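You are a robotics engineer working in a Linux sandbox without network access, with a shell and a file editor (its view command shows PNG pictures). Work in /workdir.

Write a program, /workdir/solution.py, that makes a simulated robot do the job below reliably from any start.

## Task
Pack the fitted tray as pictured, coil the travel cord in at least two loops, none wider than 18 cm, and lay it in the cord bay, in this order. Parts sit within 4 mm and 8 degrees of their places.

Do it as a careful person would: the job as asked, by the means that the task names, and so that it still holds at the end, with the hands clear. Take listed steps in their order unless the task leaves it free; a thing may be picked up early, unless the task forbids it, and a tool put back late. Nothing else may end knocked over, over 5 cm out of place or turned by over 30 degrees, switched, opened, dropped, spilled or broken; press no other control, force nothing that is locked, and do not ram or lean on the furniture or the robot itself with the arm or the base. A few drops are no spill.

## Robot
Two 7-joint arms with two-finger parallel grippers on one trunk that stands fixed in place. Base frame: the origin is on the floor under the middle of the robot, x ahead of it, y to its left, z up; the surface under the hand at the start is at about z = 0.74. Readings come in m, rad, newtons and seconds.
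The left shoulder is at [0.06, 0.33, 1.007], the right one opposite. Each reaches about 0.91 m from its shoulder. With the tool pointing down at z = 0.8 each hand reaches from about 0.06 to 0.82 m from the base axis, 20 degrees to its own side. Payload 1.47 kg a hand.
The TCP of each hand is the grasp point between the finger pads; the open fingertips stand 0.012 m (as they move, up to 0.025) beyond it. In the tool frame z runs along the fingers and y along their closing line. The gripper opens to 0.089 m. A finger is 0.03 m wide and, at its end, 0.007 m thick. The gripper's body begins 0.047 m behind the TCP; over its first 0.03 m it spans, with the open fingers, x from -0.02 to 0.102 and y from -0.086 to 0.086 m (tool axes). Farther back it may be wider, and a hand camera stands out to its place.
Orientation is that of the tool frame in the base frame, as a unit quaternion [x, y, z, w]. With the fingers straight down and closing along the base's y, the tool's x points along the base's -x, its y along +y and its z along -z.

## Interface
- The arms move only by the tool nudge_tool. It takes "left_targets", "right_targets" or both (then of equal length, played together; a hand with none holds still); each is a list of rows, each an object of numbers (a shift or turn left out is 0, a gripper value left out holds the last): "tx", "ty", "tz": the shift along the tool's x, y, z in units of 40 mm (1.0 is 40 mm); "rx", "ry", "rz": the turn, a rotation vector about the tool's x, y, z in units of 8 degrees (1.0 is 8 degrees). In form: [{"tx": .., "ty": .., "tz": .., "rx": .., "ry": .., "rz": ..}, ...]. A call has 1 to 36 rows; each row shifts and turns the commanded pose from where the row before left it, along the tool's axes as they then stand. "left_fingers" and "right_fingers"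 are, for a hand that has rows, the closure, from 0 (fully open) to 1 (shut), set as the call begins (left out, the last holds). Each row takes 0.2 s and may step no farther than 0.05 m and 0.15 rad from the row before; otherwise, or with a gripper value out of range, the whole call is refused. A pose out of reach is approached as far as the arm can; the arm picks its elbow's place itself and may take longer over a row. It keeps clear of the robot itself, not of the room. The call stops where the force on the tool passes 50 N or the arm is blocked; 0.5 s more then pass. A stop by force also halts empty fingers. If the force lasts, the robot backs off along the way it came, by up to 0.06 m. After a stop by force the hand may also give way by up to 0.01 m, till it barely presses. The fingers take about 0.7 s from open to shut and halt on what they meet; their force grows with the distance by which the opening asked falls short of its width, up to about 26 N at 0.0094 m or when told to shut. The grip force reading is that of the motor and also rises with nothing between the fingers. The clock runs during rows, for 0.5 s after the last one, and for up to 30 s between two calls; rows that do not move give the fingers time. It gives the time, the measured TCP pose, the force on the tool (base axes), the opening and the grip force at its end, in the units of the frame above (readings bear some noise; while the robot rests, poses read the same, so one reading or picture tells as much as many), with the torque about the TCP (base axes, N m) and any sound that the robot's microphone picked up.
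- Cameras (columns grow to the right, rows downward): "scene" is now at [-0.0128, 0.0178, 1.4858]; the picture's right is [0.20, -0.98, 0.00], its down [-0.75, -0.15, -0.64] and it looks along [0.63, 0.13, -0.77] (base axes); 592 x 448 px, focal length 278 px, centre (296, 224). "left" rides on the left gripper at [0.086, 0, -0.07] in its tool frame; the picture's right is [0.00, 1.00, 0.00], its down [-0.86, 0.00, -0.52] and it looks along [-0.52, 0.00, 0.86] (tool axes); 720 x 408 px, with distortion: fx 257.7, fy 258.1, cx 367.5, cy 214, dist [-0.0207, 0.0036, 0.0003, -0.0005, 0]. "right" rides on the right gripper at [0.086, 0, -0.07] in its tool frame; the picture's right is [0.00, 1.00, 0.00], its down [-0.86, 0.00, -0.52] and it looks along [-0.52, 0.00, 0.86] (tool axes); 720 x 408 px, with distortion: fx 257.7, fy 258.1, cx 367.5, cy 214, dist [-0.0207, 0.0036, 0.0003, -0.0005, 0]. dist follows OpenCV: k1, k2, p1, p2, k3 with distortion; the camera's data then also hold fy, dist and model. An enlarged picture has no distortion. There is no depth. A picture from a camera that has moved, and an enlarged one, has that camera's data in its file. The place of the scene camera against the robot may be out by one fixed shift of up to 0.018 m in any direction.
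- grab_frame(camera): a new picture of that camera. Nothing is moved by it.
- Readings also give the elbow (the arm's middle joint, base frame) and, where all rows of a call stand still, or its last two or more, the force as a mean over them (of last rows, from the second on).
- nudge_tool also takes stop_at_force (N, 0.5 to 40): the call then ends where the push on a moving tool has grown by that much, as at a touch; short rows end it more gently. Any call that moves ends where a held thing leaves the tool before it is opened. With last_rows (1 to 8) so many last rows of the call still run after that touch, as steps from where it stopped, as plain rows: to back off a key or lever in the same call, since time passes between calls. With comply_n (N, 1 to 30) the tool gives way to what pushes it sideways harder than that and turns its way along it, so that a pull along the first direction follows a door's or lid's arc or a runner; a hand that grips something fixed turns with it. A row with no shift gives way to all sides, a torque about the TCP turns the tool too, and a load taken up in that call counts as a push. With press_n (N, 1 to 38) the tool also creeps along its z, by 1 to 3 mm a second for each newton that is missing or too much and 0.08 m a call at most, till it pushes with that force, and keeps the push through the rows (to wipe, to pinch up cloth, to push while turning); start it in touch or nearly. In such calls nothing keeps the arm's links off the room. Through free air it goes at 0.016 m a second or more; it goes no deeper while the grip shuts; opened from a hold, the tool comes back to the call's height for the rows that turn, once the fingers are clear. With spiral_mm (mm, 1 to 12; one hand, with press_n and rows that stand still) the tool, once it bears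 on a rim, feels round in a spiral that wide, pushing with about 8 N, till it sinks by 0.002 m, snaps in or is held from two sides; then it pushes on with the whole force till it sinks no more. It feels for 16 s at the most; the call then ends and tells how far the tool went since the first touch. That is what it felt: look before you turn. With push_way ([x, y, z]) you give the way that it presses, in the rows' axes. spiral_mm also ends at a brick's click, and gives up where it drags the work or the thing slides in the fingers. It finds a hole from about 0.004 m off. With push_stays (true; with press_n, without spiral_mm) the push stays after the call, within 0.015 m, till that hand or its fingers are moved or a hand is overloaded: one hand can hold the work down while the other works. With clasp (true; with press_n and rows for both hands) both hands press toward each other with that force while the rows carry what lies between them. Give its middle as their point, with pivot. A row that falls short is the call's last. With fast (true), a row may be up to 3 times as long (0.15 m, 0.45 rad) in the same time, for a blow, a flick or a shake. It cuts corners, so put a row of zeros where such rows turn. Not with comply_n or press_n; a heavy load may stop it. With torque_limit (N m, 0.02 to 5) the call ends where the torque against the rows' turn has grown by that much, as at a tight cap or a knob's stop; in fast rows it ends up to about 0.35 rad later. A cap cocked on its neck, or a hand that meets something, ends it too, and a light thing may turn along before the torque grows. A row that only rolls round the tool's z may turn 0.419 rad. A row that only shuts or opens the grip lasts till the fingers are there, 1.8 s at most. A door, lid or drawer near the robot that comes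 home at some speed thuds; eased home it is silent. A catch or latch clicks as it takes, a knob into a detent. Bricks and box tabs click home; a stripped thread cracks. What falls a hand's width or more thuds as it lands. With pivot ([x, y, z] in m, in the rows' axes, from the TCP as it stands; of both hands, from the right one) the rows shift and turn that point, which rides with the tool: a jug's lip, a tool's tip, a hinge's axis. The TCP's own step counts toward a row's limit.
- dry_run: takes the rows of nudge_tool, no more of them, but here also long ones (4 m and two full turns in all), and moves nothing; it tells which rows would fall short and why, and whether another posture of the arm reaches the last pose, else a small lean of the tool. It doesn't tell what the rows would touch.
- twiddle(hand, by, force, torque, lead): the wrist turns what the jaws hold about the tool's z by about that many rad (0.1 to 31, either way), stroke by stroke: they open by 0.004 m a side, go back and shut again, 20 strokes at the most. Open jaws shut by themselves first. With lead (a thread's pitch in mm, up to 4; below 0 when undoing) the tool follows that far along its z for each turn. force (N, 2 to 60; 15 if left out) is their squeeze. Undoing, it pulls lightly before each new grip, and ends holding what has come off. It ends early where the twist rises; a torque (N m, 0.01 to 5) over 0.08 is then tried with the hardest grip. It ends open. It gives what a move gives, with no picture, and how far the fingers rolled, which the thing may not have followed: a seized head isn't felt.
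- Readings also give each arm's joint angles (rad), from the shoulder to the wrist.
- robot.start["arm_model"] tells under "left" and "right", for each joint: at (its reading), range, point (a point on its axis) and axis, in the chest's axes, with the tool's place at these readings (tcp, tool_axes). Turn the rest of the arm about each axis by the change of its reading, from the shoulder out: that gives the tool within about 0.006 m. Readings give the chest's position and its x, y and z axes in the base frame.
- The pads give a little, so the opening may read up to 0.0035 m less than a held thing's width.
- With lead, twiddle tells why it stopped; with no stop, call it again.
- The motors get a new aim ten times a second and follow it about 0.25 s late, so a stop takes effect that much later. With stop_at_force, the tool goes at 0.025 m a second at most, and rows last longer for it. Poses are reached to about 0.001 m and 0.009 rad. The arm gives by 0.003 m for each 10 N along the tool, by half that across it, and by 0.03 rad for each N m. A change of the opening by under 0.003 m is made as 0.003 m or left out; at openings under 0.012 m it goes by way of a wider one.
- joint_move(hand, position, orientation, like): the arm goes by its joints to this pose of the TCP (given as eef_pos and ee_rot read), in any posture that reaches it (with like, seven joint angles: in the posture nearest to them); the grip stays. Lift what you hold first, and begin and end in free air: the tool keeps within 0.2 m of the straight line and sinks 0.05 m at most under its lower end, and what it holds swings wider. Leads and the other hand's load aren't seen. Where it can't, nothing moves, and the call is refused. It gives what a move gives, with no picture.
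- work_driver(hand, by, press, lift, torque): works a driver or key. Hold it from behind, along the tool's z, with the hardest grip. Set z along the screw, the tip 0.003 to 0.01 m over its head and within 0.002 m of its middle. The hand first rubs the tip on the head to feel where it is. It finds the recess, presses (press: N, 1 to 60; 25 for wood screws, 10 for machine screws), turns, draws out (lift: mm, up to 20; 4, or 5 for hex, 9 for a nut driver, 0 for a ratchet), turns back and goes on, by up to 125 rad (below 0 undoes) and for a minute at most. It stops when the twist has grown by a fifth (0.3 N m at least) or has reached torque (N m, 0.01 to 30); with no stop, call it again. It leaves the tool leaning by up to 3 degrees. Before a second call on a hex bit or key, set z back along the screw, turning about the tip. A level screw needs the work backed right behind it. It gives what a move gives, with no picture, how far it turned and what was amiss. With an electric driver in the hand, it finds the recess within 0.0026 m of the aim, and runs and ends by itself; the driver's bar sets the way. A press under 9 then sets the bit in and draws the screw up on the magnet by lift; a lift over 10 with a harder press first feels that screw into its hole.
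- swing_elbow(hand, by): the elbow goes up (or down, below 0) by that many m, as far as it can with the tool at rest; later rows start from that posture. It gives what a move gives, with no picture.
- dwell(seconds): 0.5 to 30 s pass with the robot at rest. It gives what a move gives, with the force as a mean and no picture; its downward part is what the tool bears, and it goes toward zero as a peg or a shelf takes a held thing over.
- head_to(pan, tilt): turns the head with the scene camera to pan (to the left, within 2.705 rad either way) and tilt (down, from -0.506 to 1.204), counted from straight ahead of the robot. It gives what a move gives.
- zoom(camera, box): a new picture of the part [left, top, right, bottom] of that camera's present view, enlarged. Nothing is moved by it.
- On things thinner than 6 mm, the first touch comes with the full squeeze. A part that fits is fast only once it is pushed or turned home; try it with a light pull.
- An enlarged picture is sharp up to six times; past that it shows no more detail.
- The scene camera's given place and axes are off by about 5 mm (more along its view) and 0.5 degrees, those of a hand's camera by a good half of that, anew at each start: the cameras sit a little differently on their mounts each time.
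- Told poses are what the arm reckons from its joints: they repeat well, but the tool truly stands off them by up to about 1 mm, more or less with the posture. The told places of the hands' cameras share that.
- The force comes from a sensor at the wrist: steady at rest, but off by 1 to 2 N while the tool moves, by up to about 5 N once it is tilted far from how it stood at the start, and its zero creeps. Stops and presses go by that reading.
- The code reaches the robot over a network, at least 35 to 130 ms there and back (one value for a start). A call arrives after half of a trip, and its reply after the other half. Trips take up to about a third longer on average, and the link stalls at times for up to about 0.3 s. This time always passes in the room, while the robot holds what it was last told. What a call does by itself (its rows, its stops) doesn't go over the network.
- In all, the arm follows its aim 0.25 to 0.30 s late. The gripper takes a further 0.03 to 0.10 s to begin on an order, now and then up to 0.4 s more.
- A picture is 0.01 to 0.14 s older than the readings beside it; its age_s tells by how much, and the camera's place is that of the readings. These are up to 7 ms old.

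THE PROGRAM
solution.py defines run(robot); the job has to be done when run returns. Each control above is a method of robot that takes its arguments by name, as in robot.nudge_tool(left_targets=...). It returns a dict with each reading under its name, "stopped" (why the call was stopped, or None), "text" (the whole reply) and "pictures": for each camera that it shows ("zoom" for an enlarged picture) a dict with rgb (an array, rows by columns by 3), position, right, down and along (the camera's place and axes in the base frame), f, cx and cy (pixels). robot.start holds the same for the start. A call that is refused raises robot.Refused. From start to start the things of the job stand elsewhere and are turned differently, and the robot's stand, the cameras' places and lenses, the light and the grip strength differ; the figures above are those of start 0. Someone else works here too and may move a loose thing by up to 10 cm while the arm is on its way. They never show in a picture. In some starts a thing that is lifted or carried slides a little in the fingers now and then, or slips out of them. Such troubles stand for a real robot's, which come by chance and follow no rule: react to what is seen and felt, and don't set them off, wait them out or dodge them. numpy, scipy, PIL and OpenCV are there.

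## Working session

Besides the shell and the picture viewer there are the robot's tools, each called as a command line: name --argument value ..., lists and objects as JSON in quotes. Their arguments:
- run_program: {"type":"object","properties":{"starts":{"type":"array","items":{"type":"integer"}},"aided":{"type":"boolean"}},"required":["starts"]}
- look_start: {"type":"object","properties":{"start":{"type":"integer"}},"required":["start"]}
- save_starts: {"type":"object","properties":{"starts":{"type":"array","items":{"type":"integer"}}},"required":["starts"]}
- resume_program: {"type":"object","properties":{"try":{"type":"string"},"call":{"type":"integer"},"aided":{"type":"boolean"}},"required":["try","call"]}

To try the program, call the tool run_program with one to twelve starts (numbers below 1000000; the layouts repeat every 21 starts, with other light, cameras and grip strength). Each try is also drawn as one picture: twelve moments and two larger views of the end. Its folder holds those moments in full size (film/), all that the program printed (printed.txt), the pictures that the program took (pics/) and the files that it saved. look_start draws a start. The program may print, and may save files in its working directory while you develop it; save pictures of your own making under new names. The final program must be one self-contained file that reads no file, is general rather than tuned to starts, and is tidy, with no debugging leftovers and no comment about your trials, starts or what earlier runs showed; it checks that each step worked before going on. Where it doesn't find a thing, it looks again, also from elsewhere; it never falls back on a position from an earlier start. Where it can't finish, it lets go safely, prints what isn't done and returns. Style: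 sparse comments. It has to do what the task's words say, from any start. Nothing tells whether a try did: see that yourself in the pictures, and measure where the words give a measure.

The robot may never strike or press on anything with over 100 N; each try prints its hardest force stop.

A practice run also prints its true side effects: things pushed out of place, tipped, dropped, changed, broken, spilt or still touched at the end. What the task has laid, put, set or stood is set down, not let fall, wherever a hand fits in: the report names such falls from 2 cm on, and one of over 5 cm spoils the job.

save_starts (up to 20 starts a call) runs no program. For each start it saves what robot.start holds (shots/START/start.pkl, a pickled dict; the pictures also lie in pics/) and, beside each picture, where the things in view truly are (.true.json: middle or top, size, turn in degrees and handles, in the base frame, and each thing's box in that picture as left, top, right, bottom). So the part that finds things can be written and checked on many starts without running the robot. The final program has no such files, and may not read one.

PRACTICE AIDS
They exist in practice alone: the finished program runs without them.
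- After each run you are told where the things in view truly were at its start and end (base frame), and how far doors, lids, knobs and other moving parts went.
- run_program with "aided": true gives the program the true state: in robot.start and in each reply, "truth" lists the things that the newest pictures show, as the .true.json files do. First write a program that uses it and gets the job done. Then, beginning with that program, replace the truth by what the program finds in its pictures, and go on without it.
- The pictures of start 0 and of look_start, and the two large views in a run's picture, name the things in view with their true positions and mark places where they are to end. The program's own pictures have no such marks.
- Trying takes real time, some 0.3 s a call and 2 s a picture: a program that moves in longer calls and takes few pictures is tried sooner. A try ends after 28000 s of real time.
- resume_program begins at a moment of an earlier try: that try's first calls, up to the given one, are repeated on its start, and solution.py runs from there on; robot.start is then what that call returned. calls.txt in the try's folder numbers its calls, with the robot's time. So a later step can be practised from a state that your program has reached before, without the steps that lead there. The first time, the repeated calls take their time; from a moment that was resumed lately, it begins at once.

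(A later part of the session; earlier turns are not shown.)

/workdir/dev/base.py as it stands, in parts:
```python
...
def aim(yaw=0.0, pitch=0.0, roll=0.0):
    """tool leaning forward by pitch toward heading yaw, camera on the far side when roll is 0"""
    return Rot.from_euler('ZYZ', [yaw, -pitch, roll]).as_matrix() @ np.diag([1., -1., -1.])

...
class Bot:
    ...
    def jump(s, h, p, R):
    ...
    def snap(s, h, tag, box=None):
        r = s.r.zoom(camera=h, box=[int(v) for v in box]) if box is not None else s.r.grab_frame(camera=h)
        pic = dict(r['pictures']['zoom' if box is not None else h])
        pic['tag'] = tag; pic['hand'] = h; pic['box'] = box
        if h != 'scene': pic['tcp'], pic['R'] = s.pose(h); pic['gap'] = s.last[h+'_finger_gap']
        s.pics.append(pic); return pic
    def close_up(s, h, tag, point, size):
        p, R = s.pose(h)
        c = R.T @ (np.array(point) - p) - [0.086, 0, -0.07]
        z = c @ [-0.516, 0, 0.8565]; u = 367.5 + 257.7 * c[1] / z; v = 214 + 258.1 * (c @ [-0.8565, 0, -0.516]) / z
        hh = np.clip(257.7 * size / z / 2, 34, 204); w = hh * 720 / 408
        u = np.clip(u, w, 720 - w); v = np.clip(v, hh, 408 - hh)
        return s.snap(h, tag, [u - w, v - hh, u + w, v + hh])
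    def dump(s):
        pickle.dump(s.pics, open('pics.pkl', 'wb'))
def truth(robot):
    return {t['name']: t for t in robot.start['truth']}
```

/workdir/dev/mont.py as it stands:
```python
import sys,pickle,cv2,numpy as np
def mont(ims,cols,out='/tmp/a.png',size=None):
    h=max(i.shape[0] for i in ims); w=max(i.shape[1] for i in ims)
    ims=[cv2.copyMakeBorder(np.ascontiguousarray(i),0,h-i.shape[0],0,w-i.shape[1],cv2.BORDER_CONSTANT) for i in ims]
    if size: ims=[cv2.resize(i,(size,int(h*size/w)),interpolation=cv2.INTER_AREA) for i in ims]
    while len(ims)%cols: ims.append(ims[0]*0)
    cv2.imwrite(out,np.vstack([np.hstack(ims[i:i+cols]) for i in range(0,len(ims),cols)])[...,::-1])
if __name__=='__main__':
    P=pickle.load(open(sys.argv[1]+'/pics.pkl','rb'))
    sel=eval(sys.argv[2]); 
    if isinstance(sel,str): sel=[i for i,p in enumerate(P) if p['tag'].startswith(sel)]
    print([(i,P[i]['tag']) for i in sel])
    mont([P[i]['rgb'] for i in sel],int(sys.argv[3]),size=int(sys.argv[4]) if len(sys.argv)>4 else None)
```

View /tmp/a.png

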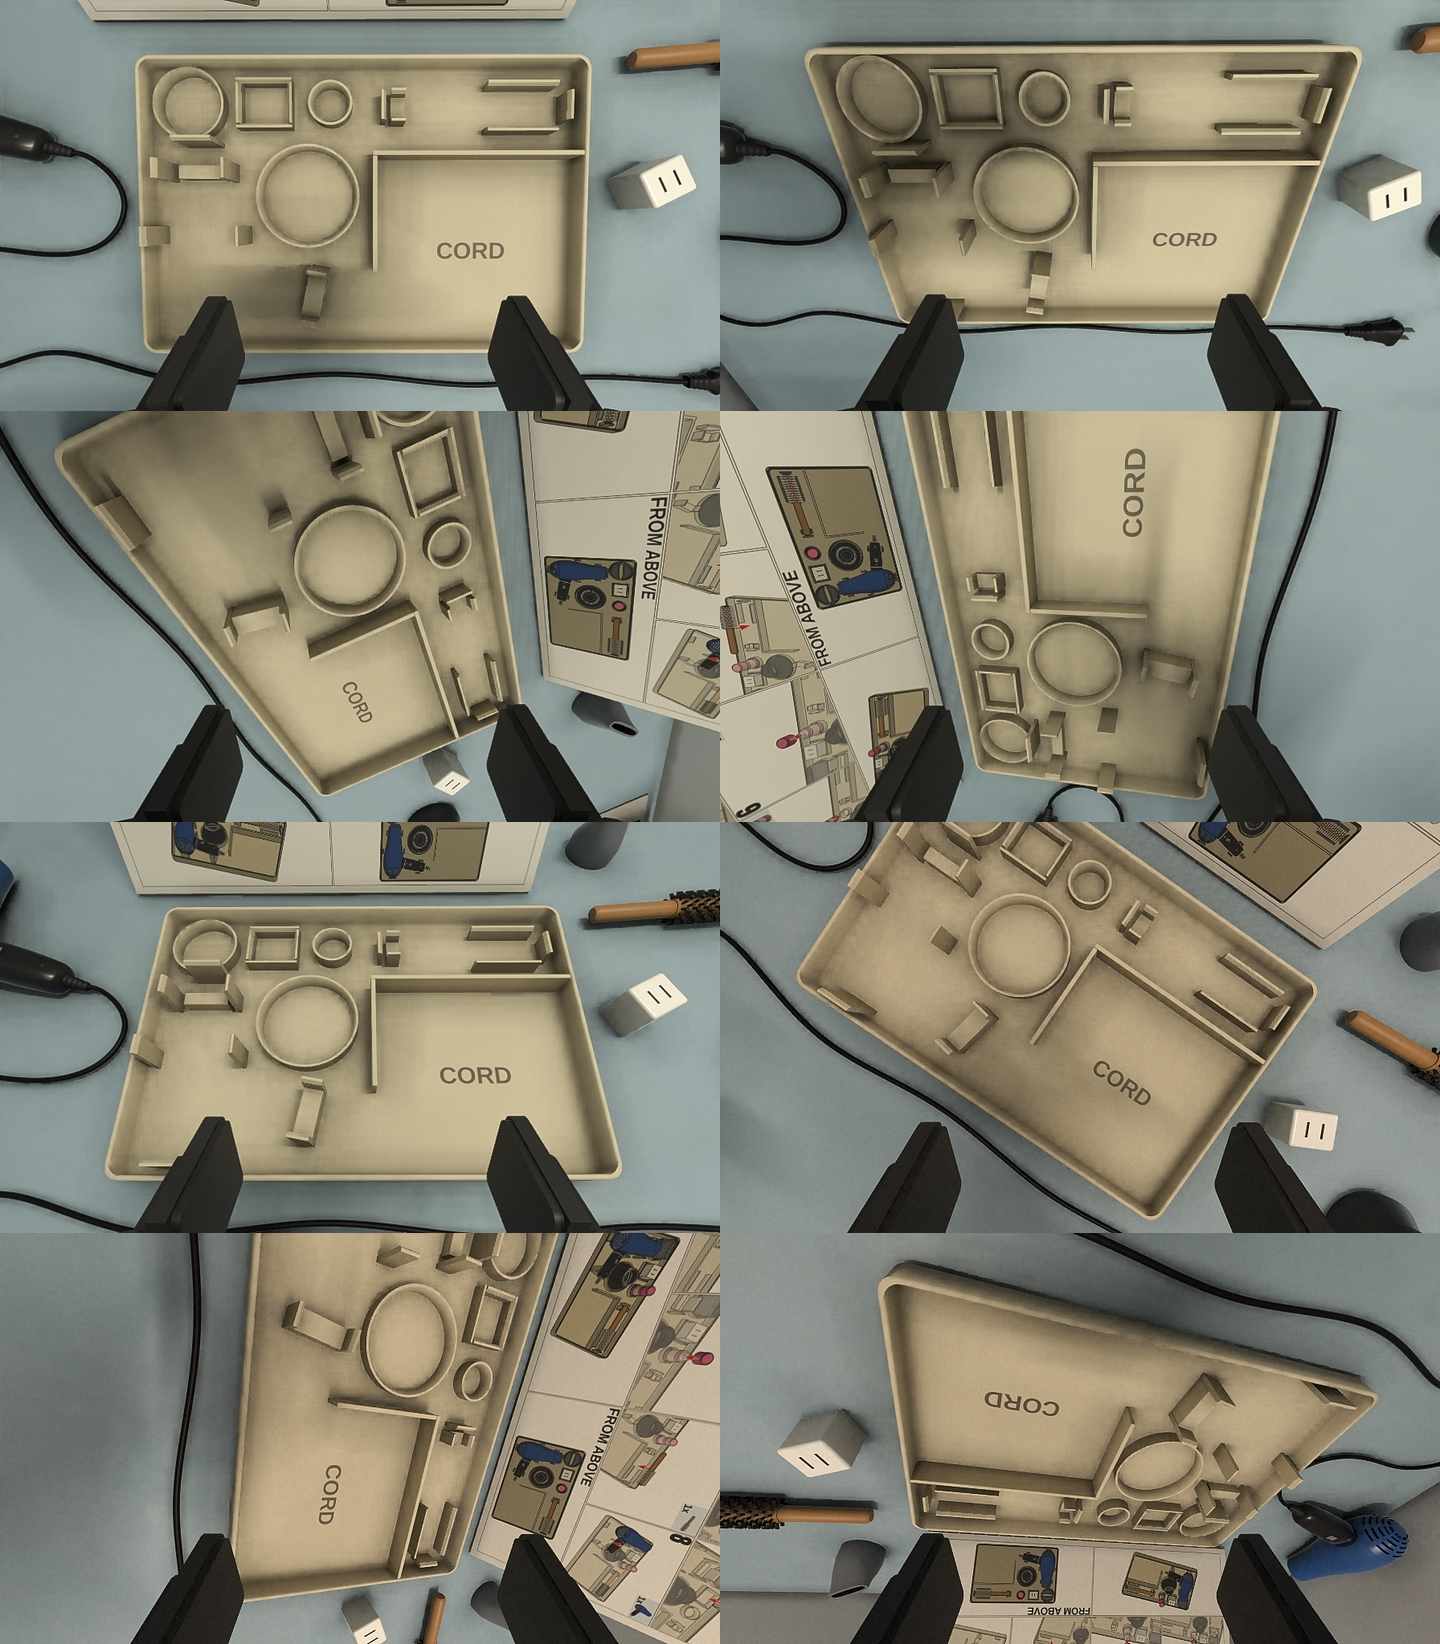

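```bash
cd /workdir; cat > dev/fit.py <<'E'
import numpy as np, cv2, pickle
from scipy.spatial.transform import Rotation as Rot
from scipy.optimize import least_squares
from scipy.ndimage import map_coordinates
np.set_printoptions(precision=4, suppress=True, linewidth=200)
class View:
    def __init__(s, pic):
        s.__dict__.update(pic); s.rgbf = cv2.GaussianBlur(pic['rgb'].astype(np.float32), (0, 0), 0.8)
        s.C0 = np.array([pic['right'], pic['down'], pic['along']]).T; s.C0 = Rot.from_matrix(s.C0).as_matrix(); s.p0 = np.array(pic['position']); s.set(np.zeros(6))
    def set(s, c):
        s.p = s.p0 + s.C0 @ c[:3]; s.C = s.C0 @ Rot.from_rotvec(c[3:6]).as_matrix()
    def proj(s, X):
        c = (np.asarray(X) - s.p) @ s.C
        return np.stack([s.cx - 0.5 + s.f * c[..., 0] / c[..., 2], s.cy - 0.5 + s.f * c[..., 1] / c[..., 2]], -1)
    def ray(s, uv):
        uv = np.asarray(uv, float); d = np.stack([(uv[..., 0] - s.cx + 0.5) / s.f, (uv[..., 1] - s.cy + 0.5) / s.f, np.ones(uv.shape[:-1])], -1) @ s.C.T
        return d / np.linalg.norm(d, axis=-1, keepdims=True)
    def onplane(s, uv, z):
        d = s.ray(uv); return s.p + d * ((z - s.p[2]) / d[..., 2:])
    def sample(s, uv):
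        uv = uv.astype(np.float32); sh = uv.shape[:-1]; uv = uv.reshape(-1, sh[-1], 2)
        return cv2.remap(s.rgbf, uv[..., 0], uv[..., 1], cv2.INTER_LINEAR, borderMode=cv2.BORDER_CONSTANT, borderValue=(np.nan,) * 3).reshape(*sh, 3)
    def ortho(s, x0, x1, y0, y1, z, res):
        X, Y = np.meshgrid(np.arange(x1, x0, -res), np.arange(y1, y0, -res), indexing='ij')
        uv = s.proj(np.stack([X, Y, X * 0 + z], -1)).astype(np.float32)
        return cv2.remap(s.rgb, uv[..., 0], uv[..., 1], cv2.INTER_CUBIC)
def search(v, X, N, pol, reach, mingrad=2.0):
    """X points, N outward 3D directions; pol +1 inside brighter, -1 darker, 0 any, 2 inside warmer"""
    X, T = X
    uv = v.proj(X); t = v.proj(X + 1e-4 * T) - uv; t /= np.linalg.norm(t, axis=1)[:, None] + 1e-12
    n = np.c_[t[:, 1], -t[:, 0]]; o = v.proj(X + 1e-4 * N) - uv; n *= np.sign((n * o).sum(1))[:, None]
    k = np.arange(-reach, reach + 0.01, 0.5)
    S = v.sample(uv[:, None] + k[None, :, None] * n[:, None])
    G = (S[:, :-2] - S[:, 2:]); g = G.mean(2)
    pol = np.broadcast_to(pol, len(X))[:, None]
    g = np.where(pol == 0, np.linalg.norm(G, axis=2) / 1.7, np.where(pol == 2, G[..., 0] - G[..., 2], g * pol))
    bad = np.isnan(g).any(1); g = np.nan_to_num(g)
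    gw = g * np.exp(-0.5 * (k[1:-1] / reach) ** 2)
    i = np.clip(gw.argmax(1), 1, g.shape[1] - 2); r = np.arange(len(X))
    a, b, c = g[r, i - 1], g[r, i], g[r, i + 1]
    ok = (b > mingrad) & (b >= a) & (b >= c) & ~bad
    d = k[1:-1][i] + 0.5 * np.clip(0.5 * (a - c) / (a - 2 * b + c - 1e-9), -1, 1)
    return uv + d[:, None] * n, n, ok
def fit(views, model, P, free, reaches, setup=None, scale=0.5, verbose=True, mingrad=2.0):
    """P dict of arrays; model(P, v) -> X, T, N, pol, vis"""
    P = {k: np.atleast_1d(np.array(x, float)) for k, x in P.items()}
    def pack(): return np.concatenate([P[k] for k in free])
    def unpack(x):
        i = 0
        for k in free: P[k] = x[i:i + len(P[k])].copy(); i += len(P[k])
        if setup:
            for v in views: setup(P, v)
    for reach in reaches:
        x0 = pack(); unpack(x0); M = []
        for v in views:
            X, T, N, pol, vis = model(P, v); m, n, ok = search(v, (X, T), N, pol, reach, mingrad); M.append((m, n, ok & vis))
        def res(x):
            unpack(x)
            return np.concatenate([((v.proj(model(P, v)[0]) - m) * n).sum(1)[ok] for v, (m, n, ok) in zip(views, M)] + [(x - x0) * 30])
        r = least_squares(res, x0, loss='cauchy', f_scale=max(scale, reach / 6), x_scale=0.001, max_nfev=12, diff_step=None); unpack(r.x)
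        if verbose: print('reach', reach, 'n', len(r.fun), 'med', np.median(np.abs(r.fun)).round(3), 'inl', (np.abs(r.fun) < 1).mean().round(2))
    return P
def draw(v, X, vis=None, k=1, col=(255, 0, 0)):
    im = cv2.resize(v.rgb, None, fx=k, fy=k, interpolation=cv2.INTER_CUBIC)
    uv = v.proj(X if vis is None else X[vis])
    for u in (uv + 0.5) * k - 0.5:
        if np.all(np.abs(u) < 1e4): cv2.circle(im, tuple(np.round(u * 16).astype(int)), 12, col, -1, cv2.LINE_AA, 4)
    return im
def cat(parts):
    out = []
    for i in range(5):
        out.append(np.concatenate([np.broadcast_to(p[i], (len(p[0]), 3) if i < 3 else len(p[0])) for p in parts]))
    return out
def line(a, b, N, pol, n=10, vis=True):
    a, b = np.array(a, float), np.array(b, float); t = (np.arange(n) + 0.5)[:, None] / n
    return a + t * (b - a), (b - a) / np.linalg.norm(b - a), np.array(N, float), pol, vis
def circle(c, r, pol, n=48, a0=0, a1=2 * np.pi):
    a = a0 + (a1 - a0) * (np.arange(n) + 0.5) / n; N = np.c_[np.cos(a), np.sin(a), 0 * a]
    return [np.array(c) + r * N, np.c_[-N[:, 1], N[:, 0], 0 * a], N, pol, np.ones(n, bool)]
def load(d, tag=None):
    return [View(p) for p in pickle.load(open(d + '/pics.pkl', 'rb')) if tag is None or p['tag'].startswith(tag)]
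E
cat > dev/tray1.py <<'E'
from fit import *; from mont import mont
V=load('runs/005_start0','tray')
for v in V: print(v.hand, v.R.T@(v.p0-v.tcp), np.degrees(Rot.from_matrix(v.R.T@v.C0).as_rotvec()), v.f,v.cx,v.cy,v.box)
def model(P,v):
    c=np.array([0.625,0.11,0.74]); a,b=P['half']; h=P['h'][0]; parts=[]
    for sx in (-1,1):
        parts.append(line(c+[sx*a,-b+.02,h],c+[sx*a,b-.02,h],[sx,0,0],2,60,sx*(v.p[0]-c[0])<a-0.01))
        parts.append(line(c+[-a+.02,sx*b,h],c+[a-.02,sx*b,h],[0,sx,0],2,40,sx*(v.p[1]-c[1])<b-0.01))
    return cat(parts)
P=dict(left=np.zeros(6),right=np.zeros(6),half=[0.125,0.188],h=0.025)
su=lambda P,v:v.set(P[v.hand])
P=fit(V,model,P,['left','right'],[20,10],su)
P=fit(V,model,P,['left','right','h'],[10,5,3],su); print(P)
P=fit(V,model,P,['left','right','h','half'],[5,3],su); print(P)
pickle.dump(P,open('dev/P1.pkl','wb'))
ims=[]
for z in (0.745,0.757):
    O=np.array([v.ortho(0.49,0.76,-0.09,0.31,z,0.0005) for v in V]).astype(float); O[O.sum(3)<100]=np.nan
    ims.append(np.nan_to_num(np.nanmean(O,0)).astype(np.uint8))
mont(ims,2)
E
PYTHONPATH=dev python3 dev/tray1.py 2>&1 | grep -v Warn
```

```text
Traceback (most recent call last):
  File "/workdir/dev/tray1.py", line 1, in <module>
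    from fit import *; from mont import mont
    ^^^^^^^^^^^^^^^^^
  File "/workdir/dev/fit.py", line 1, in <module>
    import numpy as np, cv2, pickle
ModuleNotFoundError: No module named 'cv2'
```

View /tmp/a.png

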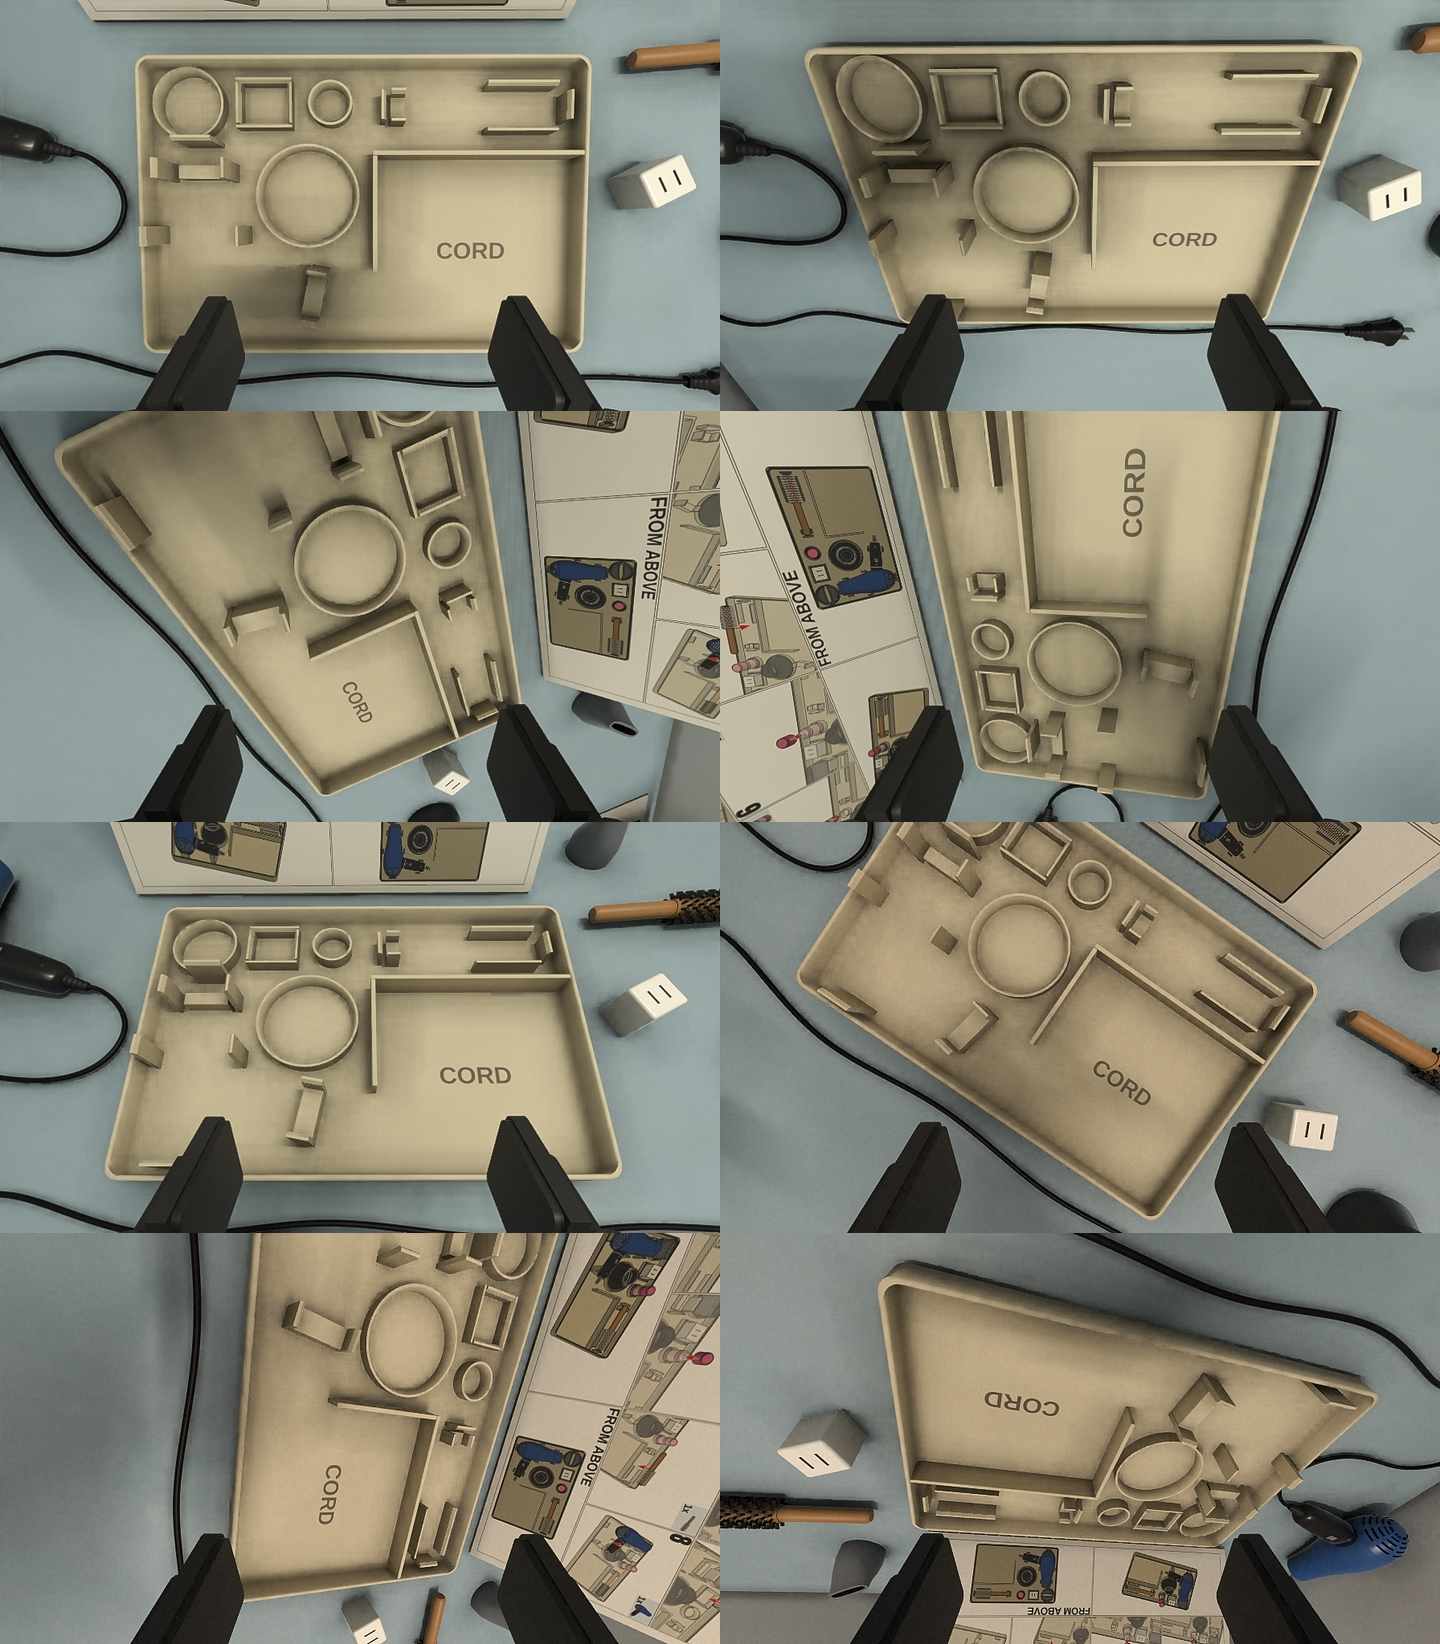

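```bash
cd /workdir; python3 dev/tray1.py 2>&1 | grep -v Warn
```

```text
left [ 0.0858 -0.0013 -0.0705] [-24.1741 -24.429   87.637 ] 349.1 360.6 240.0 [np.float64(107.84976660205837), np.float64(42.91864861470515), np.float64(626.9978927901353), np.float64(337.1025867879487)]
left [ 0.0858 -0.0014 -0.0698] [-24.2746 -24.4543  87.4994] 349.7 360.0 238.0 [np.float64(108.61091691984547), np.float64(44.88531761295755), np.float64(626.3749310505084), np.float64(338.2849256203332)]
left [ 0.087  -0.0011 -0.0701] [-24.3784 -24.3632  87.6372] 350.4 359.2 237.4 [np.float64(109.16913213885863), np.float64(45.27644039917715), np.float64(626.0305820677161), np.float64(338.16459535886304)]
left [ 0.0855  0.0014 -0.0704] [-24.3716 -24.5664  87.6167] 351.2 359.9 238.2 [np.float64(109.1352810274131), np.float64(45.13832249621677), np.float64(625.8558380126913), np.float64(337.9466381212077)]
left [ 0.0862 -0.0008 -0.0703] [-24.3424 -24.4651  87.5808] 350.4 359.3 238.1 [np.float64(109.23798303530384), np.float64(44.93024017972556), np.float64(626.4671034868384), np.float64(338.02674176892845)]
right [ 0.0865  0.0003 -0.071 ] [-24.3422 -24.3685  87.5269] 330.1 358.5 235.6 [np.float64(94.13603621547185), np.float64(36.66425523904124), np.float64(642.239343915674), np.float64(347.2561296024892)]
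right [ 0.0866  0.     -0.0708] [-24.3254 -24.3816  87.5984] 330.0 361.3 236.2 [np.float64(92.8106544169654), np.float64(36.260110818912636), np.float64(640.9666706871408), np.float64(346.8818533720121)]
right [ 0.0861 -0.0005 -0.0707] [-24.4611 -24.49    87.5324] 330.7 360.5 235.7 [np.float64(93.33311984826224), np.float64(36.95077194978302), np.float64(640.6315751826633), np.float64(347.0865633059435)]
right [ 0.0865  0.0005 -0.0711] [-24.382  -24.406   87.6657] 329.4 360.5 236.2 [np.float64(92.95294385440548), np.float64(36.078182703063675), np.float64(641.4523911381941), np.float64(346.8945361638772)]
reach 20 n 1267 med 0.672 inl 0.71
reach 10 n 1286 med 0.573 inl 0.72
reach 10 n 1306 med 0.486 inl 0.8
reach 5 n 1176 med 0.358 inl 0.85
reach 3 n 998 med 0.281 inl 0.9
{'left': array([-0.0019,  0.0011, -0.0059,  0.0022,  0.0031,  0.0039]), 'right': array([-0.0058, -0.0048,  0.0051, -0.0084,  0.0063, -0.0028]), 'half': array([0.125, 0.188]), 'h': array([0.0268])}
reach 5 n 1207 med 0.35 inl 0.85
reach 3 n 1005 med 0.281 inl 0.91
{'left': array([-0.0019,  0.001 , -0.0049,  0.0019,  0.0031,  0.004 ]), 'right': array([-0.0058, -0.005 ,  0.0061, -0.0081,  0.0063, -0.0025]), 'half': array([0.1246, 0.1874]), 'h': array([0.0267])}
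```

View /tmp/a.png

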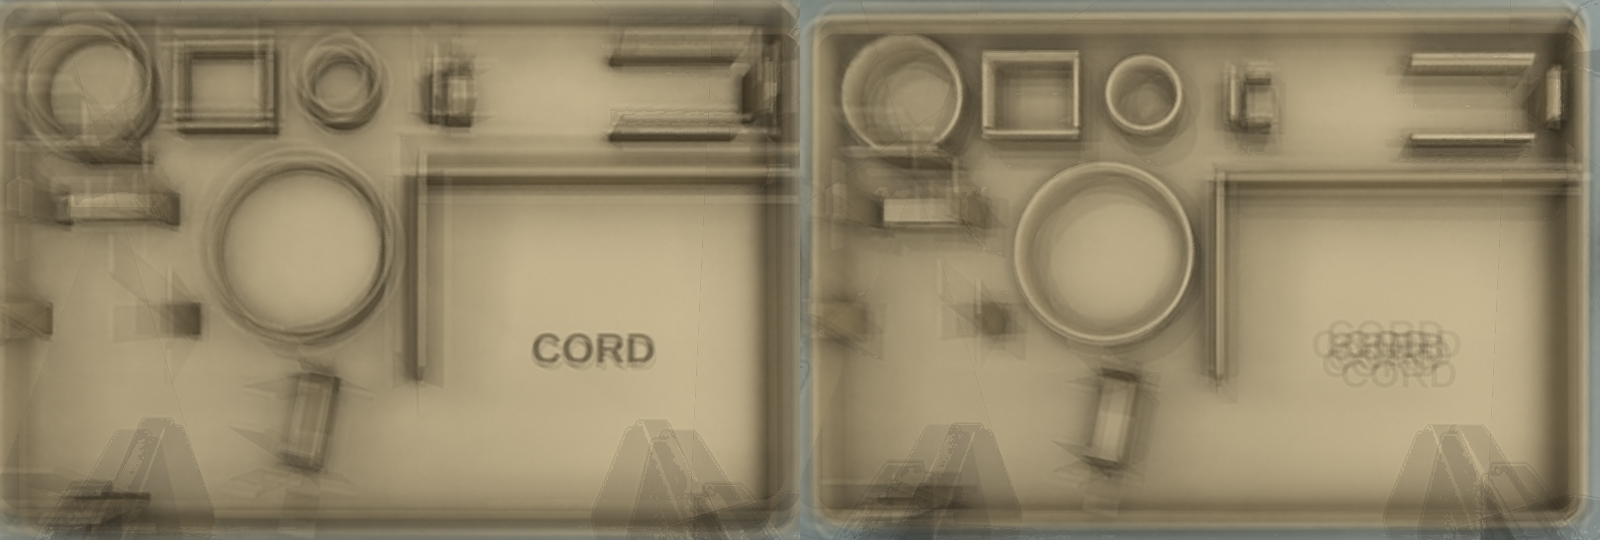

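```bash
cd /workdir; cat > dev/tray2.py <<'E'
from fit import *; from mont import mont
V=load('runs/005_start0','tray')
MC=np.array([[0,1,0],[-0.8565,0,-0.5161],[-0.5161,0,0.8565]]).T
def model(P,v):
    c=np.array([0.625,0.11,0.74]); a,b=P['half']; h=P['h'][0]; parts=[]
    for sx in (-1,1):
        parts.append(line(c+[sx*a,-b+.02,h],c+[sx*a,b-.02,h],[sx,0,0],2,40,sx*(v.p[0]-c[0])<a-0.01))
        parts.append(line(c+[-a+.02,sx*b,h],c+[a-.02,sx*b,h],[0,sx,0],2,30,sx*(v.p[1]-c[1])<b-0.01))
    for k,n in (('noz',40),('spr',32),('dif',60)):
        x,y,z,ro,ri=P[k]
        parts.append(circle(c+[x,y,z],ro,1,n)); parts.append(circle(c+[x,y,z],ri,-1,n))
    x,y,z,a,b=P['ada']
    for sx in (-1,1):
        parts.append(line(c+[x+sx*a,y-b+.005,z],c+[x+sx*a,y+b-.005,z],[sx,0,0],1,10))
        parts.append(line(c+[x-a+.005,y+sx*b,z],c+[x+a-.005,y+sx*b,z],[0,sx,0],1,10))
    x0,x1,y0,y1,z=P['div']
    parts+= [line(c+[x0,-0.17,z],c+[x0,-0.02,z],[-1,0,0],1,20),line(c+[x1,-0.17,z],c+[x1,-0.02,z],[1,0,0],1,20),line(c+[-0.04,y0,z],c+[0.035,y0,z],[0,-1,0],1,12),line(c+[-0.04,y1,z],c+[0.035,y1,z],[0,1,0],1,12)]
    return cat(parts)
if __name__=='__main__':
  for mode in ('cam','tcp'):
    P=pickle.load(open('dev/P1.pkl','rb'))
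    P.update(noz=[0.088,0.149,0.017,0.030,0.028],spr=[0.0875,0.028,0.017,0.019,0.017],dif=[0.0085,0.0475,0.017,0.045,0.043],ada=[0.0875,0.0845,0.017,0.0215,0.024],div=[0.043,0.047,-0.012,-0.008,0.025],off=[0,0],sh=[0,0,0],shr=[0,0,0])
    for v in V:
        v.cxy=getattr(v,'cxy',(v.cx,v.cy))
        if mode=='tcp': v.p0=v.tcp+v.R@[0.086,0,-0.07]; v.C0=v.R@Rot.from_matrix(MC).as_matrix()
    def su(P,v):
        v.set(P[v.hand]); v.cx,v.cy=v.cxy+P['off']; v.p=v.p+P['sh' if v.hand=='left' else 'shr']
    P=fit(V,model,P,['noz','spr','dif','ada','div'],[2.5],su,verbose=False)
    P=fit(V,model,P,['left','right','h','half','noz','spr','dif','ada','div'],[2.5,2,2],su)
    print(mode,{k:(x*1000).round(2).tolist() for k,x in P.items()})
    pickle.dump(P,open(f'dev/P2{mode}.pkl','wb'))
    for v in V:
        Q=dict(P); Q['sh']=np.zeros(3); Q['shr']=np.zeros(3); k='sh' if v.hand=='left' else 'shr'
        Q=fit([v],model,Q,[k],[2,2],su,verbose=False); print((Q[k]*1000).round(2),end=' ')
    print()
E
python3 dev/tray2.py 2>&1 | grep -v Warn
```

```text
reach 2.5 n 3030 med 0.25 inl 0.93
reach 2 n 2999 med 0.233 inl 0.97
reach 2 n 3049 med 0.233 inl 0.97
cam {'left': [-3.07, 2.49, -13.82, 3.2, 4.41, 3.84], 'right': [-4.11, 0.13, -2.38, 0.19, 0.92, -2.83], 'half': [127.51, 191.98], 'h': [27.93], 'noz': [90.06, 153.89, 18.05, 31.03, 28.61], 'spr': [90.89, 29.64, 17.72, 19.5, 17.04], 'dif': [9.2, 50.04, 17.71, 45.97, 43.53], 'ada': [90.97, 87.9, 17.67, 21.71, 24.68], 'div': [43.1, 46.88, -10.97, -7.21, 29.22], 'off': [0.0, 0.0], 'sh': [0.0, 0.0, 0.0], 'shr': [0.0, 0.0, 0.0]}
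[-0.49 -0.35  0.34] [ 0.21 -0.06 -0.  ] [-0.01  0.    0.07] [ 1.03 -0.74  1.15] [-0.39  0.36  0.74] [-0.19  0.23  0.02] [ 0.63 -0.04 -0.32] [-0.09 -0.87  0.55] [ 0.27 -0.08 -0.11] 
reach 2.5 n 2484 med 0.197 inl 0.94
reach 2 n 3242 med 0.17 inl 0.98
reach 2 n 3287 med 0.147 inl 0.98
tcp {'left': [-2.14, 1.43, -11.06, 0.05, -0.67, 2.19], 'right': [-2.81, -0.81, -0.1, -3.11, -2.33, -3.48], 'half': [125.31, 189.91], 'h': [28.76], 'noz': [89.42, 151.61, 17.52, 30.86, 28.48], 'spr': [90.05, 28.4, 17.4, 19.29, 16.86], 'dif': [9.18, 48.65, 17.55, 45.53, 43.12], 'ada': [90.02, 86.01, 17.53, 21.38, 24.42], 'div': [42.63, 46.36, -11.84, -8.07, 29.08], 'off': [0.0, 0.0], 'sh': [0.0, 0.0, 0.0], 'shr': [0.0, 0.0, 0.0]}
[-0.37  0.07  0.34] [-0.05  0.19 -0.4 ] [-0.03  0.07  0.03] [-0.22 -0.2   0.23] [-0.29 -0.27  0.45] [0.29 0.01 0.02] [ 0.21 -0.06 -0.13] [ 0.07  0.64 -0.58] [ 0.9  -0.21 -0.48] 
```

```bash
cd /workdir; cat > dev/tray3.py <<'E'
from tray2 import *
MC=Rot.from_matrix(MC).as_matrix()
for v in V: v.cxy=(v.cx,v.cy); v.pc=v.p0.copy(); v.Cc=v.C0.copy()
for mp,mr in (('cam','cam'),('tcp','tcp'),('tcp','cam'),('cam','tcp'),('avg','avg')):
    P=pickle.load(open('dev/P2tcp.pkl','rb')); P['half']=np.array([0.125,0.188]); 
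    for k in ('noz','spr','dif','ada'): P[k][:2]*=0.992
    for v in V:
        R=v.R if mr=='tcp' else v.Cc@MC.T if mr=='cam' else Rot.from_matrix([v.R,v.Cc@MC.T]).mean().as_matrix()
        v.C0=R@MC; pt=v.tcp+R@[0.086,0,-0.07]; v.p0=pt if mp=='tcp' else v.pc if mp=='cam' else (pt+v.pc)/2
    def su(P,v):
        v.set(P[v.hand]); v.cx,v.cy=v.cxy+P['off']; v.p=v.p+P['sh' if v.hand=='left' else 'shr']
    P=fit(V,model,P,['left','right','h','noz','spr','dif','ada','div','sh','shr'],[3,2.5,2,2],su,verbose=False)
    P=fit(V,model,P,['left','right','h','noz','spr','dif','ada','div','sh','shr'],[2],su)
    print(mp,mr,{k:(x*1000).round(1).tolist() for k,x in P.items()})
    pickle.dump(P,open(f'dev/P3{mp}{mr}.pkl','wb'))
E
python3 dev/tray3.py 2>&1 | grep -v Warn
```

```text
reach 2 n 3354 med 0.202 inl 0.99
cam cam {'left': [-1.8, 1.7, -7.6, 1.6, -1.1, 2.3], 'right': [-3.7, 0.3, 4.1, 1.3, 0.2, -3.0], 'half': [125.0, 188.0], 'h': [28.4], 'noz': [89.4, 149.6, 17.8, 30.6, 28.1], 'spr': [90.0, 27.7, 17.7, 19.1, 16.7], 'dif': [10.0, 47.6, 17.9, 45.0, 42.6], 'ada': [89.9, 84.6, 17.9, 21.1, 24.2], 'div': [43.2, 46.9, -12.1, -8.3, 28.9], 'off': [0.0, 0.0], 'sh': [1.5, -1.8, -0.1], 'shr': [1.9, -0.1, -0.6]}
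reach 2 n 3458 med 0.133 inl 0.99
tcp tcp {'left': [-1.8, 1.1, -8.2, -0.1, -1.6, 2.2], 'right': [-3.1, -2.1, 5.7, -2.4, -1.4, -4.8], 'half': [125.0, 188.0], 'h': [28.4], 'noz': [89.6, 150.1, 17.1, 30.6, 28.3], 'spr': [90.1, 28.0, 17.2, 19.1, 16.7], 'dif': [10.1, 48.0, 17.3, 45.1, 42.7], 'ada': [90.1, 85.0, 17.2, 21.2, 24.2], 'div': [43.3, 47.0, -11.9, -8.2, 28.8], 'off': [0.0, 0.0], 'sh': [0.9, -0.1, -0.3], 'shr': [0.6, -0.4, 2.2]}
reach 2 n 3427 med 0.12 inl 0.99
tcp cam {'left': [-2.0, 0.8, -8.1, 0.7, -0.3, 2.3], 'right': [-3.2, -0.4, 3.5, -0.3, -0.9, -4.3], 'half': [125.0, 188.0], 'h': [28.6], 'noz': [89.4, 150.0, 17.6, 30.6, 28.2], 'spr': [90.1, 27.9, 17.5, 19.1, 16.7], 'dif': [10.1, 47.9, 17.6, 45.1, 42.7], 'ada': [90.0, 85.0, 17.6, 21.1, 24.2], 'div': [43.3, 47.0, -12.0, -8.3, 28.9], 'off': [0.0, 0.0], 'sh': [0.5, -0.4, 0.0], 'shr': [1.6, -0.0, 0.1]}
reach 2 n 3442 med 0.166 inl 0.99
cam tcp {'left': [-1.7, 1.7, -8.2, -0.3, -2.4, 2.2], 'right': [-3.5, -2.6, 7.7, -1.9, -0.5, -4.1], 'half': [125.0, 188.0], 'h': [28.2], 'noz': [89.5, 149.9, 17.2, 30.6, 28.1], 'spr': [90.1, 27.9, 17.2, 19.1, 16.7], 'dif': [10.1, 47.9, 17.3, 45.0, 42.6], 'ada': [90.1, 84.9, 17.2, 21.2, 24.2], 'div': [43.3, 47.0, -11.9, -8.2, 28.5], 'off': [0.0, 0.0], 'sh': [2.0, -1.4, -0.8], 'shr': [0.2, -0.8, 3.1]}
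reach 2 n 3419 med 0.135 inl 0.99
avg avg {'left': [-1.8, 1.3, -8.0, 0.2, -1.6, 2.2], 'right': [-3.4, -1.2, 5.3, -0.8, -0.7, -4.0], 'half': [125.0, 188.0], 'h': [28.4], 'noz': [89.5, 149.9, 17.4, 30.6, 28.2], 'spr': [90.1, 27.9, 17.4, 19.1, 16.7], 'dif': [10.1, 47.8, 17.5, 45.0, 42.6], 'ada': [90.0, 84.9, 17.4, 21.2, 24.2], 'div': [43.2, 46.9, -12.0, -8.3, 28.8], 'off': [0.0, 0.0], 'sh': [1.2, -0.9, -0.3], 'shr': [1.1, -0.3, 1.2]}
```

```bash
cd /workdir
cat dev/base.py > solution.py; cat >> solution.py <<'E'

def run(robot):
    b = Bot(robot)
    T = truth(robot); tray = np.array(T['fitted tray']['centre'])
    def view(h, tag, target, dist, R, size):
        target = np.array(target)
        p = target - R @ (np.array([0.086, 0, -0.07]) + dist * np.array([-0.44, 0, 0.898]))
        if p[2] > 0.86 and b.jump(h, p, R): b.close_up(h, tag, target, size)
    b.jump('left', [0.38, 0.25, 1.0], aim(0, 0.2))
    b.jump('right', [0.38, -0.25, 1.0], aim(0, 0.2))
    for n, size in (('diffuser bowl', 0.12), ('plug adapter', 0.08), ('heat spray cap', 0.06), ('heat spray', 0.1), ('round brush', 0.12), ('styling nozzle', 0.09), ('travel dryer plug', 0.08)):
        c = np.array(T[n]['centre']); head = np.arctan2(c[1] + 0.33, c[0] - 0.06)
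        far = c[0] > 0.8
        for R in (aim(head, 0.6 if far else 0.45), aim(head, 0.5, 2.6), aim(head, 0.55 if far else 0.3, 1.3), aim(head, 0.55 if far else 0.3, -1.3)):
            view('right', n, c, 0.25, R, size)
    b.jump('right', [0.3, -0.45, 1.05], aim(0, 0.2))
    c = np.array(T['blue travel dryer']['centre'])
    for R in (aim(0.1, 0.45), aim(0.3, 0.45, 1.4), aim(0.3, 0.4, 2.5), aim(0.0, 0.15), aim(0.3, 0.3, -0.5)):
        view('left', 'dryer', c + [-0.01, -0.02, 0], 0.28, R, 0.22)
    for R in (aim(0.0, 0.45), aim(-0.1, 0.3, 1.4), aim(0.0, 0.2, -1.4)):
        view('left', 'cradle', tray + [-0.03, 0.1, 0], 0.25, R, 0.2)
    b.jump('left', [0.38, 0.25, 1.1], aim(0, 0.45)); b.snap('left', 'cord')
    b.jump('left', [0.5, 0.25, 1.1], aim(0, 0.45)); b.snap('left', 'cord')
    b.dump()
E
```

```text
(no output)
```

run_program --starts '[0]' --aided true

```text
start 0: the program ran to its end; ended at 119 s after 79 calls; force stops 0; side effects: none; picture: runs/006_start0/film.png
truly, at the start (base frame, m): blue travel dryer middle [0.731, 0.453, 0.761], turned -92.0 degrees; diffuser bowl middle [0.6, -0.26, 0.768], turned -70.0 degrees; styling nozzle middle [0.854, -0.149, 0.767], turned 129.0 degrees; plug adapter middle [0.645, -0.136, 0.76], turned -63.0 degrees; heat spray middle [0.748, -0.352, 0.775], turned 129.0 degrees; round brush middle [0.758, -0.195, 0.755], turned -85.0 degrees; heat spray cap middle [0.511, -0.308, 0.752], turned -66.0 degrees; travel cord middle [0.511, 0.258, 0.743]; cord bay top [0.586, 0.012, 0.745], turned -90.0 degrees; travel dryer plug middle [0.465, -0.223, 0.748], turned -180.0 degrees; lint filter middle [0.5, -0.44, 0.749], turned -90.0 degrees; motor carrier middle [0.6, -0.43, 0.752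], turned -90.0 degrees; fitted tray middle [0.625, 0.11, 0.762], turned -90.0 degrees; filter cap middle [0.5, -0.53, 0.752], turned -90.0 degrees; mica sleeve middle [0.7, -0.44, 0.771], turned -90.0 degrees
truly, at the end (base frame, m): blue travel dryer middle [0.731, 0.453, 0.761], turned -92.0 degrees; diffuser bowl middle [0.6, -0.26, 0.768], turned -70.0 degrees; styling nozzle middle [0.854, -0.149, 0.767], turned 129.0 degrees; plug adapter middle [0.645, -0.136, 0.76], turned -63.0 degrees; heat spray middle [0.748, -0.352, 0.775], turned 129.0 degrees; round brush middle [0.758, -0.195, 0.755], turned -85.0 degrees; heat spray cap middle [0.511, -0.308, 0.752], turned -66.0 degrees; travel cord middle [0.511, 0.258, 0.743]; cord bay top [0.586, 0.012, 0.745], turned -90.0 degrees; lint filter middle [0.5, -0.44, 0.749], turned -90.0 degrees; filter cap middle [0.5, -0.53, 0.752], turned -90.0 degrees; fitted tray middle [0.625, 0.11, 0.762], turned -90.0 degrees; travel dryer plug middle [0.465, -0.223, 0.748], turned -180.0 degrees; motor carrier middle [0.6, -0.43, 0.752], turned -90.0 degrees; fan rotor middle [0.6, -0.53, 0.753], turned -90.0 degrees
-2.53]
right to [ 0.715 -0.18   0.904] err mm [-0.4 -0.1 -0.1] deg 0.29 None t 63.3 [ 0.22  0.53  0.02  1.6  -0.03  0.71 -1.24]
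right to [ 0.724 -0.225  0.904] err mm [0.  0.3 0.1] deg 0.19 None t 67.0 [ 0.18  0.54 -0.03  1.59  0.03  0.72  1.24]
right to [ 0.788 -0.164  0.908] err mm [ 0.1  0.5 -0.2] deg 0.15 None t 69.3 [ 0.22  0.66  0.01  1.53 -0.01  0.35  0.01]
right to [ 0.761 -0.157  0.893] err mm [-0.1  0.3 -0.2] deg 0.36 None t 73.0 [ 0.21  0.63  0.04  1.57 -0.07  0.45 -2.53]
right to [ 0.775 -0.143  0.902] err mm [-0.2 -0.1  0.1] deg 0.19 None t 75.4 [ 0.25  0.66  0.01  1.52 -0.05  0.41 -1.22]
right to [ 0.786 -0.188  0.902] err mm [-0.  -0.  -0.4] deg 0.16 None t 79.0 [ 0.21  0.66 -0.02  1.53  0.07  0.4   1.22]
right to [ 0.421 -0.235  0.898] err mm [-0.5 -0.2  0.4] deg 0.16 None t 81.5 [ 0.26 -0.48  0.    2.89  0.01  0.28 -0.01]
right to [ 0.373 -0.235  0.874] err mm [ 0.   0.2 -0. ] deg 0.24 None t 85.1 [ 0.3  -0.63 -0.04  3.1  -0.16  0.17 -2.44]
right to [ 0.421 -0.211  0.897] err mm [ 0.6 -0.2 -0.2] deg 0.18 None t 87.5 [ 0.32 -0.39 -0.    2.74 -0.04  0.49 -1.2 ]
right to [ 0.433 -0.255  0.897] err mm [ 0.3 -0.  -0.1] deg 0.23 None t 91.0 [ 0.16 -0.39  0.04  2.74  0.07  0.48  1.18]
right to [ 0.3  -0.45  1.05] err mm [-0.2  0.4  0.2] deg 0.12 None t 93.9 [-0.52 -0.9  -0.02  2.56  0.09  1.32 -0.55]
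left to [0.676 0.428 0.941] err mm [-0.1  0.4  0.3] deg 0.14 None t 95.9 [-0.16  0.27 -0.01  1.95  0.06  0.48 -0.11]
left to [0.64  0.446 0.927] err mm [-0.2  0.  -0.2] deg 0.11 None t 98.7 [-0.14  0.19 -0.06  2.1  -0.1   0.4   1.59]
left to [0.621 0.425 0.917] err mm [-0.4 -0.1  0.2] deg 0.3 None t 100.9 [-0.06  0.16 -0.1   2.15 -0.1   0.44  2.72]
left to [0.731 0.433 0.946] err mm [0.6 0.  0.1] deg 0.26 None t 105.1 [-0.16  0.64  0.    1.25  0.02  1.1  -0.17]
left to [0.705 0.409 0.944] err mm [-0.  -0.4 -0.3] deg 0.29 None t 106.6 [-0.11  0.42  0.    1.65 -0.08  0.78 -0.26]
left to [0.549 0.21  0.912] err mm [-0.5 -0.1  0.3] deg 0.28 None t 108.5 [ 0.19 -0.04  0.05  2.43 -0.32  0.33  0.53]
left to [0.556 0.238 0.911] err mm [ 0.5 -0.1  0.3] deg 0.16 None t 110.5 [ 0.15  0.01  0.04  2.31 -0.05  0.52  1.53]
left to [0.568 0.186 0.914] err mm [-0.2  0.2  0.1] deg 0.08 None t 114.3 [ 0.26  0.12  0.04  2.11 -0.09  0.72 -1.04]
left to [0.38 0.25 1.1 ] err mm [-0.4  0.3  0.6] deg 0.23 None t 116.8 [ 0.32 -0.87  0.01  2.5  -0.15  1.08  0.37]
left to [0.5  0.25 1.1 ] err mm [-0.7  0.1  0.1] deg 0.23 None t 118.9 [ 0.21 -0.44  0.01  2.25 -0.12  0.9   0.27]
```

```bash
cd /workdir; python3 -c "
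import sys;sys.path.append('dev')
from mont import *
P=pickle.load(open('runs/006_start0/pics.pkl','rb')); print([(i,p['tag']) for i,p in enumerate(P)])
mont([p['rgb'][:,155:565] for p in P if p['tag'] in ('diffuser bowl','heat spray cap','heat spray','styling nozzle')],4)
mont([p['rgb'] for p in P if p['tag'] in ('dryer','cradle')],2,'/tmp/b.png')
mont([p['rgb'] for p in P if p['tag'] in ('round brush','travel dryer plug','cord','plug adapter')],4,'/tmp/c.png',480)
"
```

```text
[(0, 'diffuser bowl'), (1, 'diffuser bowl'), (2, 'diffuser bowl'), (3, 'diffuser bowl'), (4, 'plug adapter'), (5, 'plug adapter'), (6, 'plug adapter'), (7, 'plug adapter'), (8, 'heat spray cap'), (9, 'heat spray cap'), (10, 'heat spray cap'), (11, 'heat spray cap'), (12, 'heat spray'), (13, 'heat spray'), (14, 'heat spray'), (15, 'heat spray'), (16, 'round brush'), (17, 'round brush'), (18, 'round brush'), (19, 'round brush'), (20, 'styling nozzle'), (21, 'styling nozzle'), (22, 'styling nozzle'), (23, 'styling nozzle'), (24, 'travel dryer plug'), (25, 'travel dryer plug'), (26, 'travel dryer plug'), (27, 'travel dryer plug'), (28, 'dryer'), (29, 'dryer'), (30, 'dryer'), (31, 'dryer'), (32, 'dryer'), (33, 'cradle'), (34, 'cradle'), (35, 'cradle'), (36, 'cord'), (37, 'cord')]
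```

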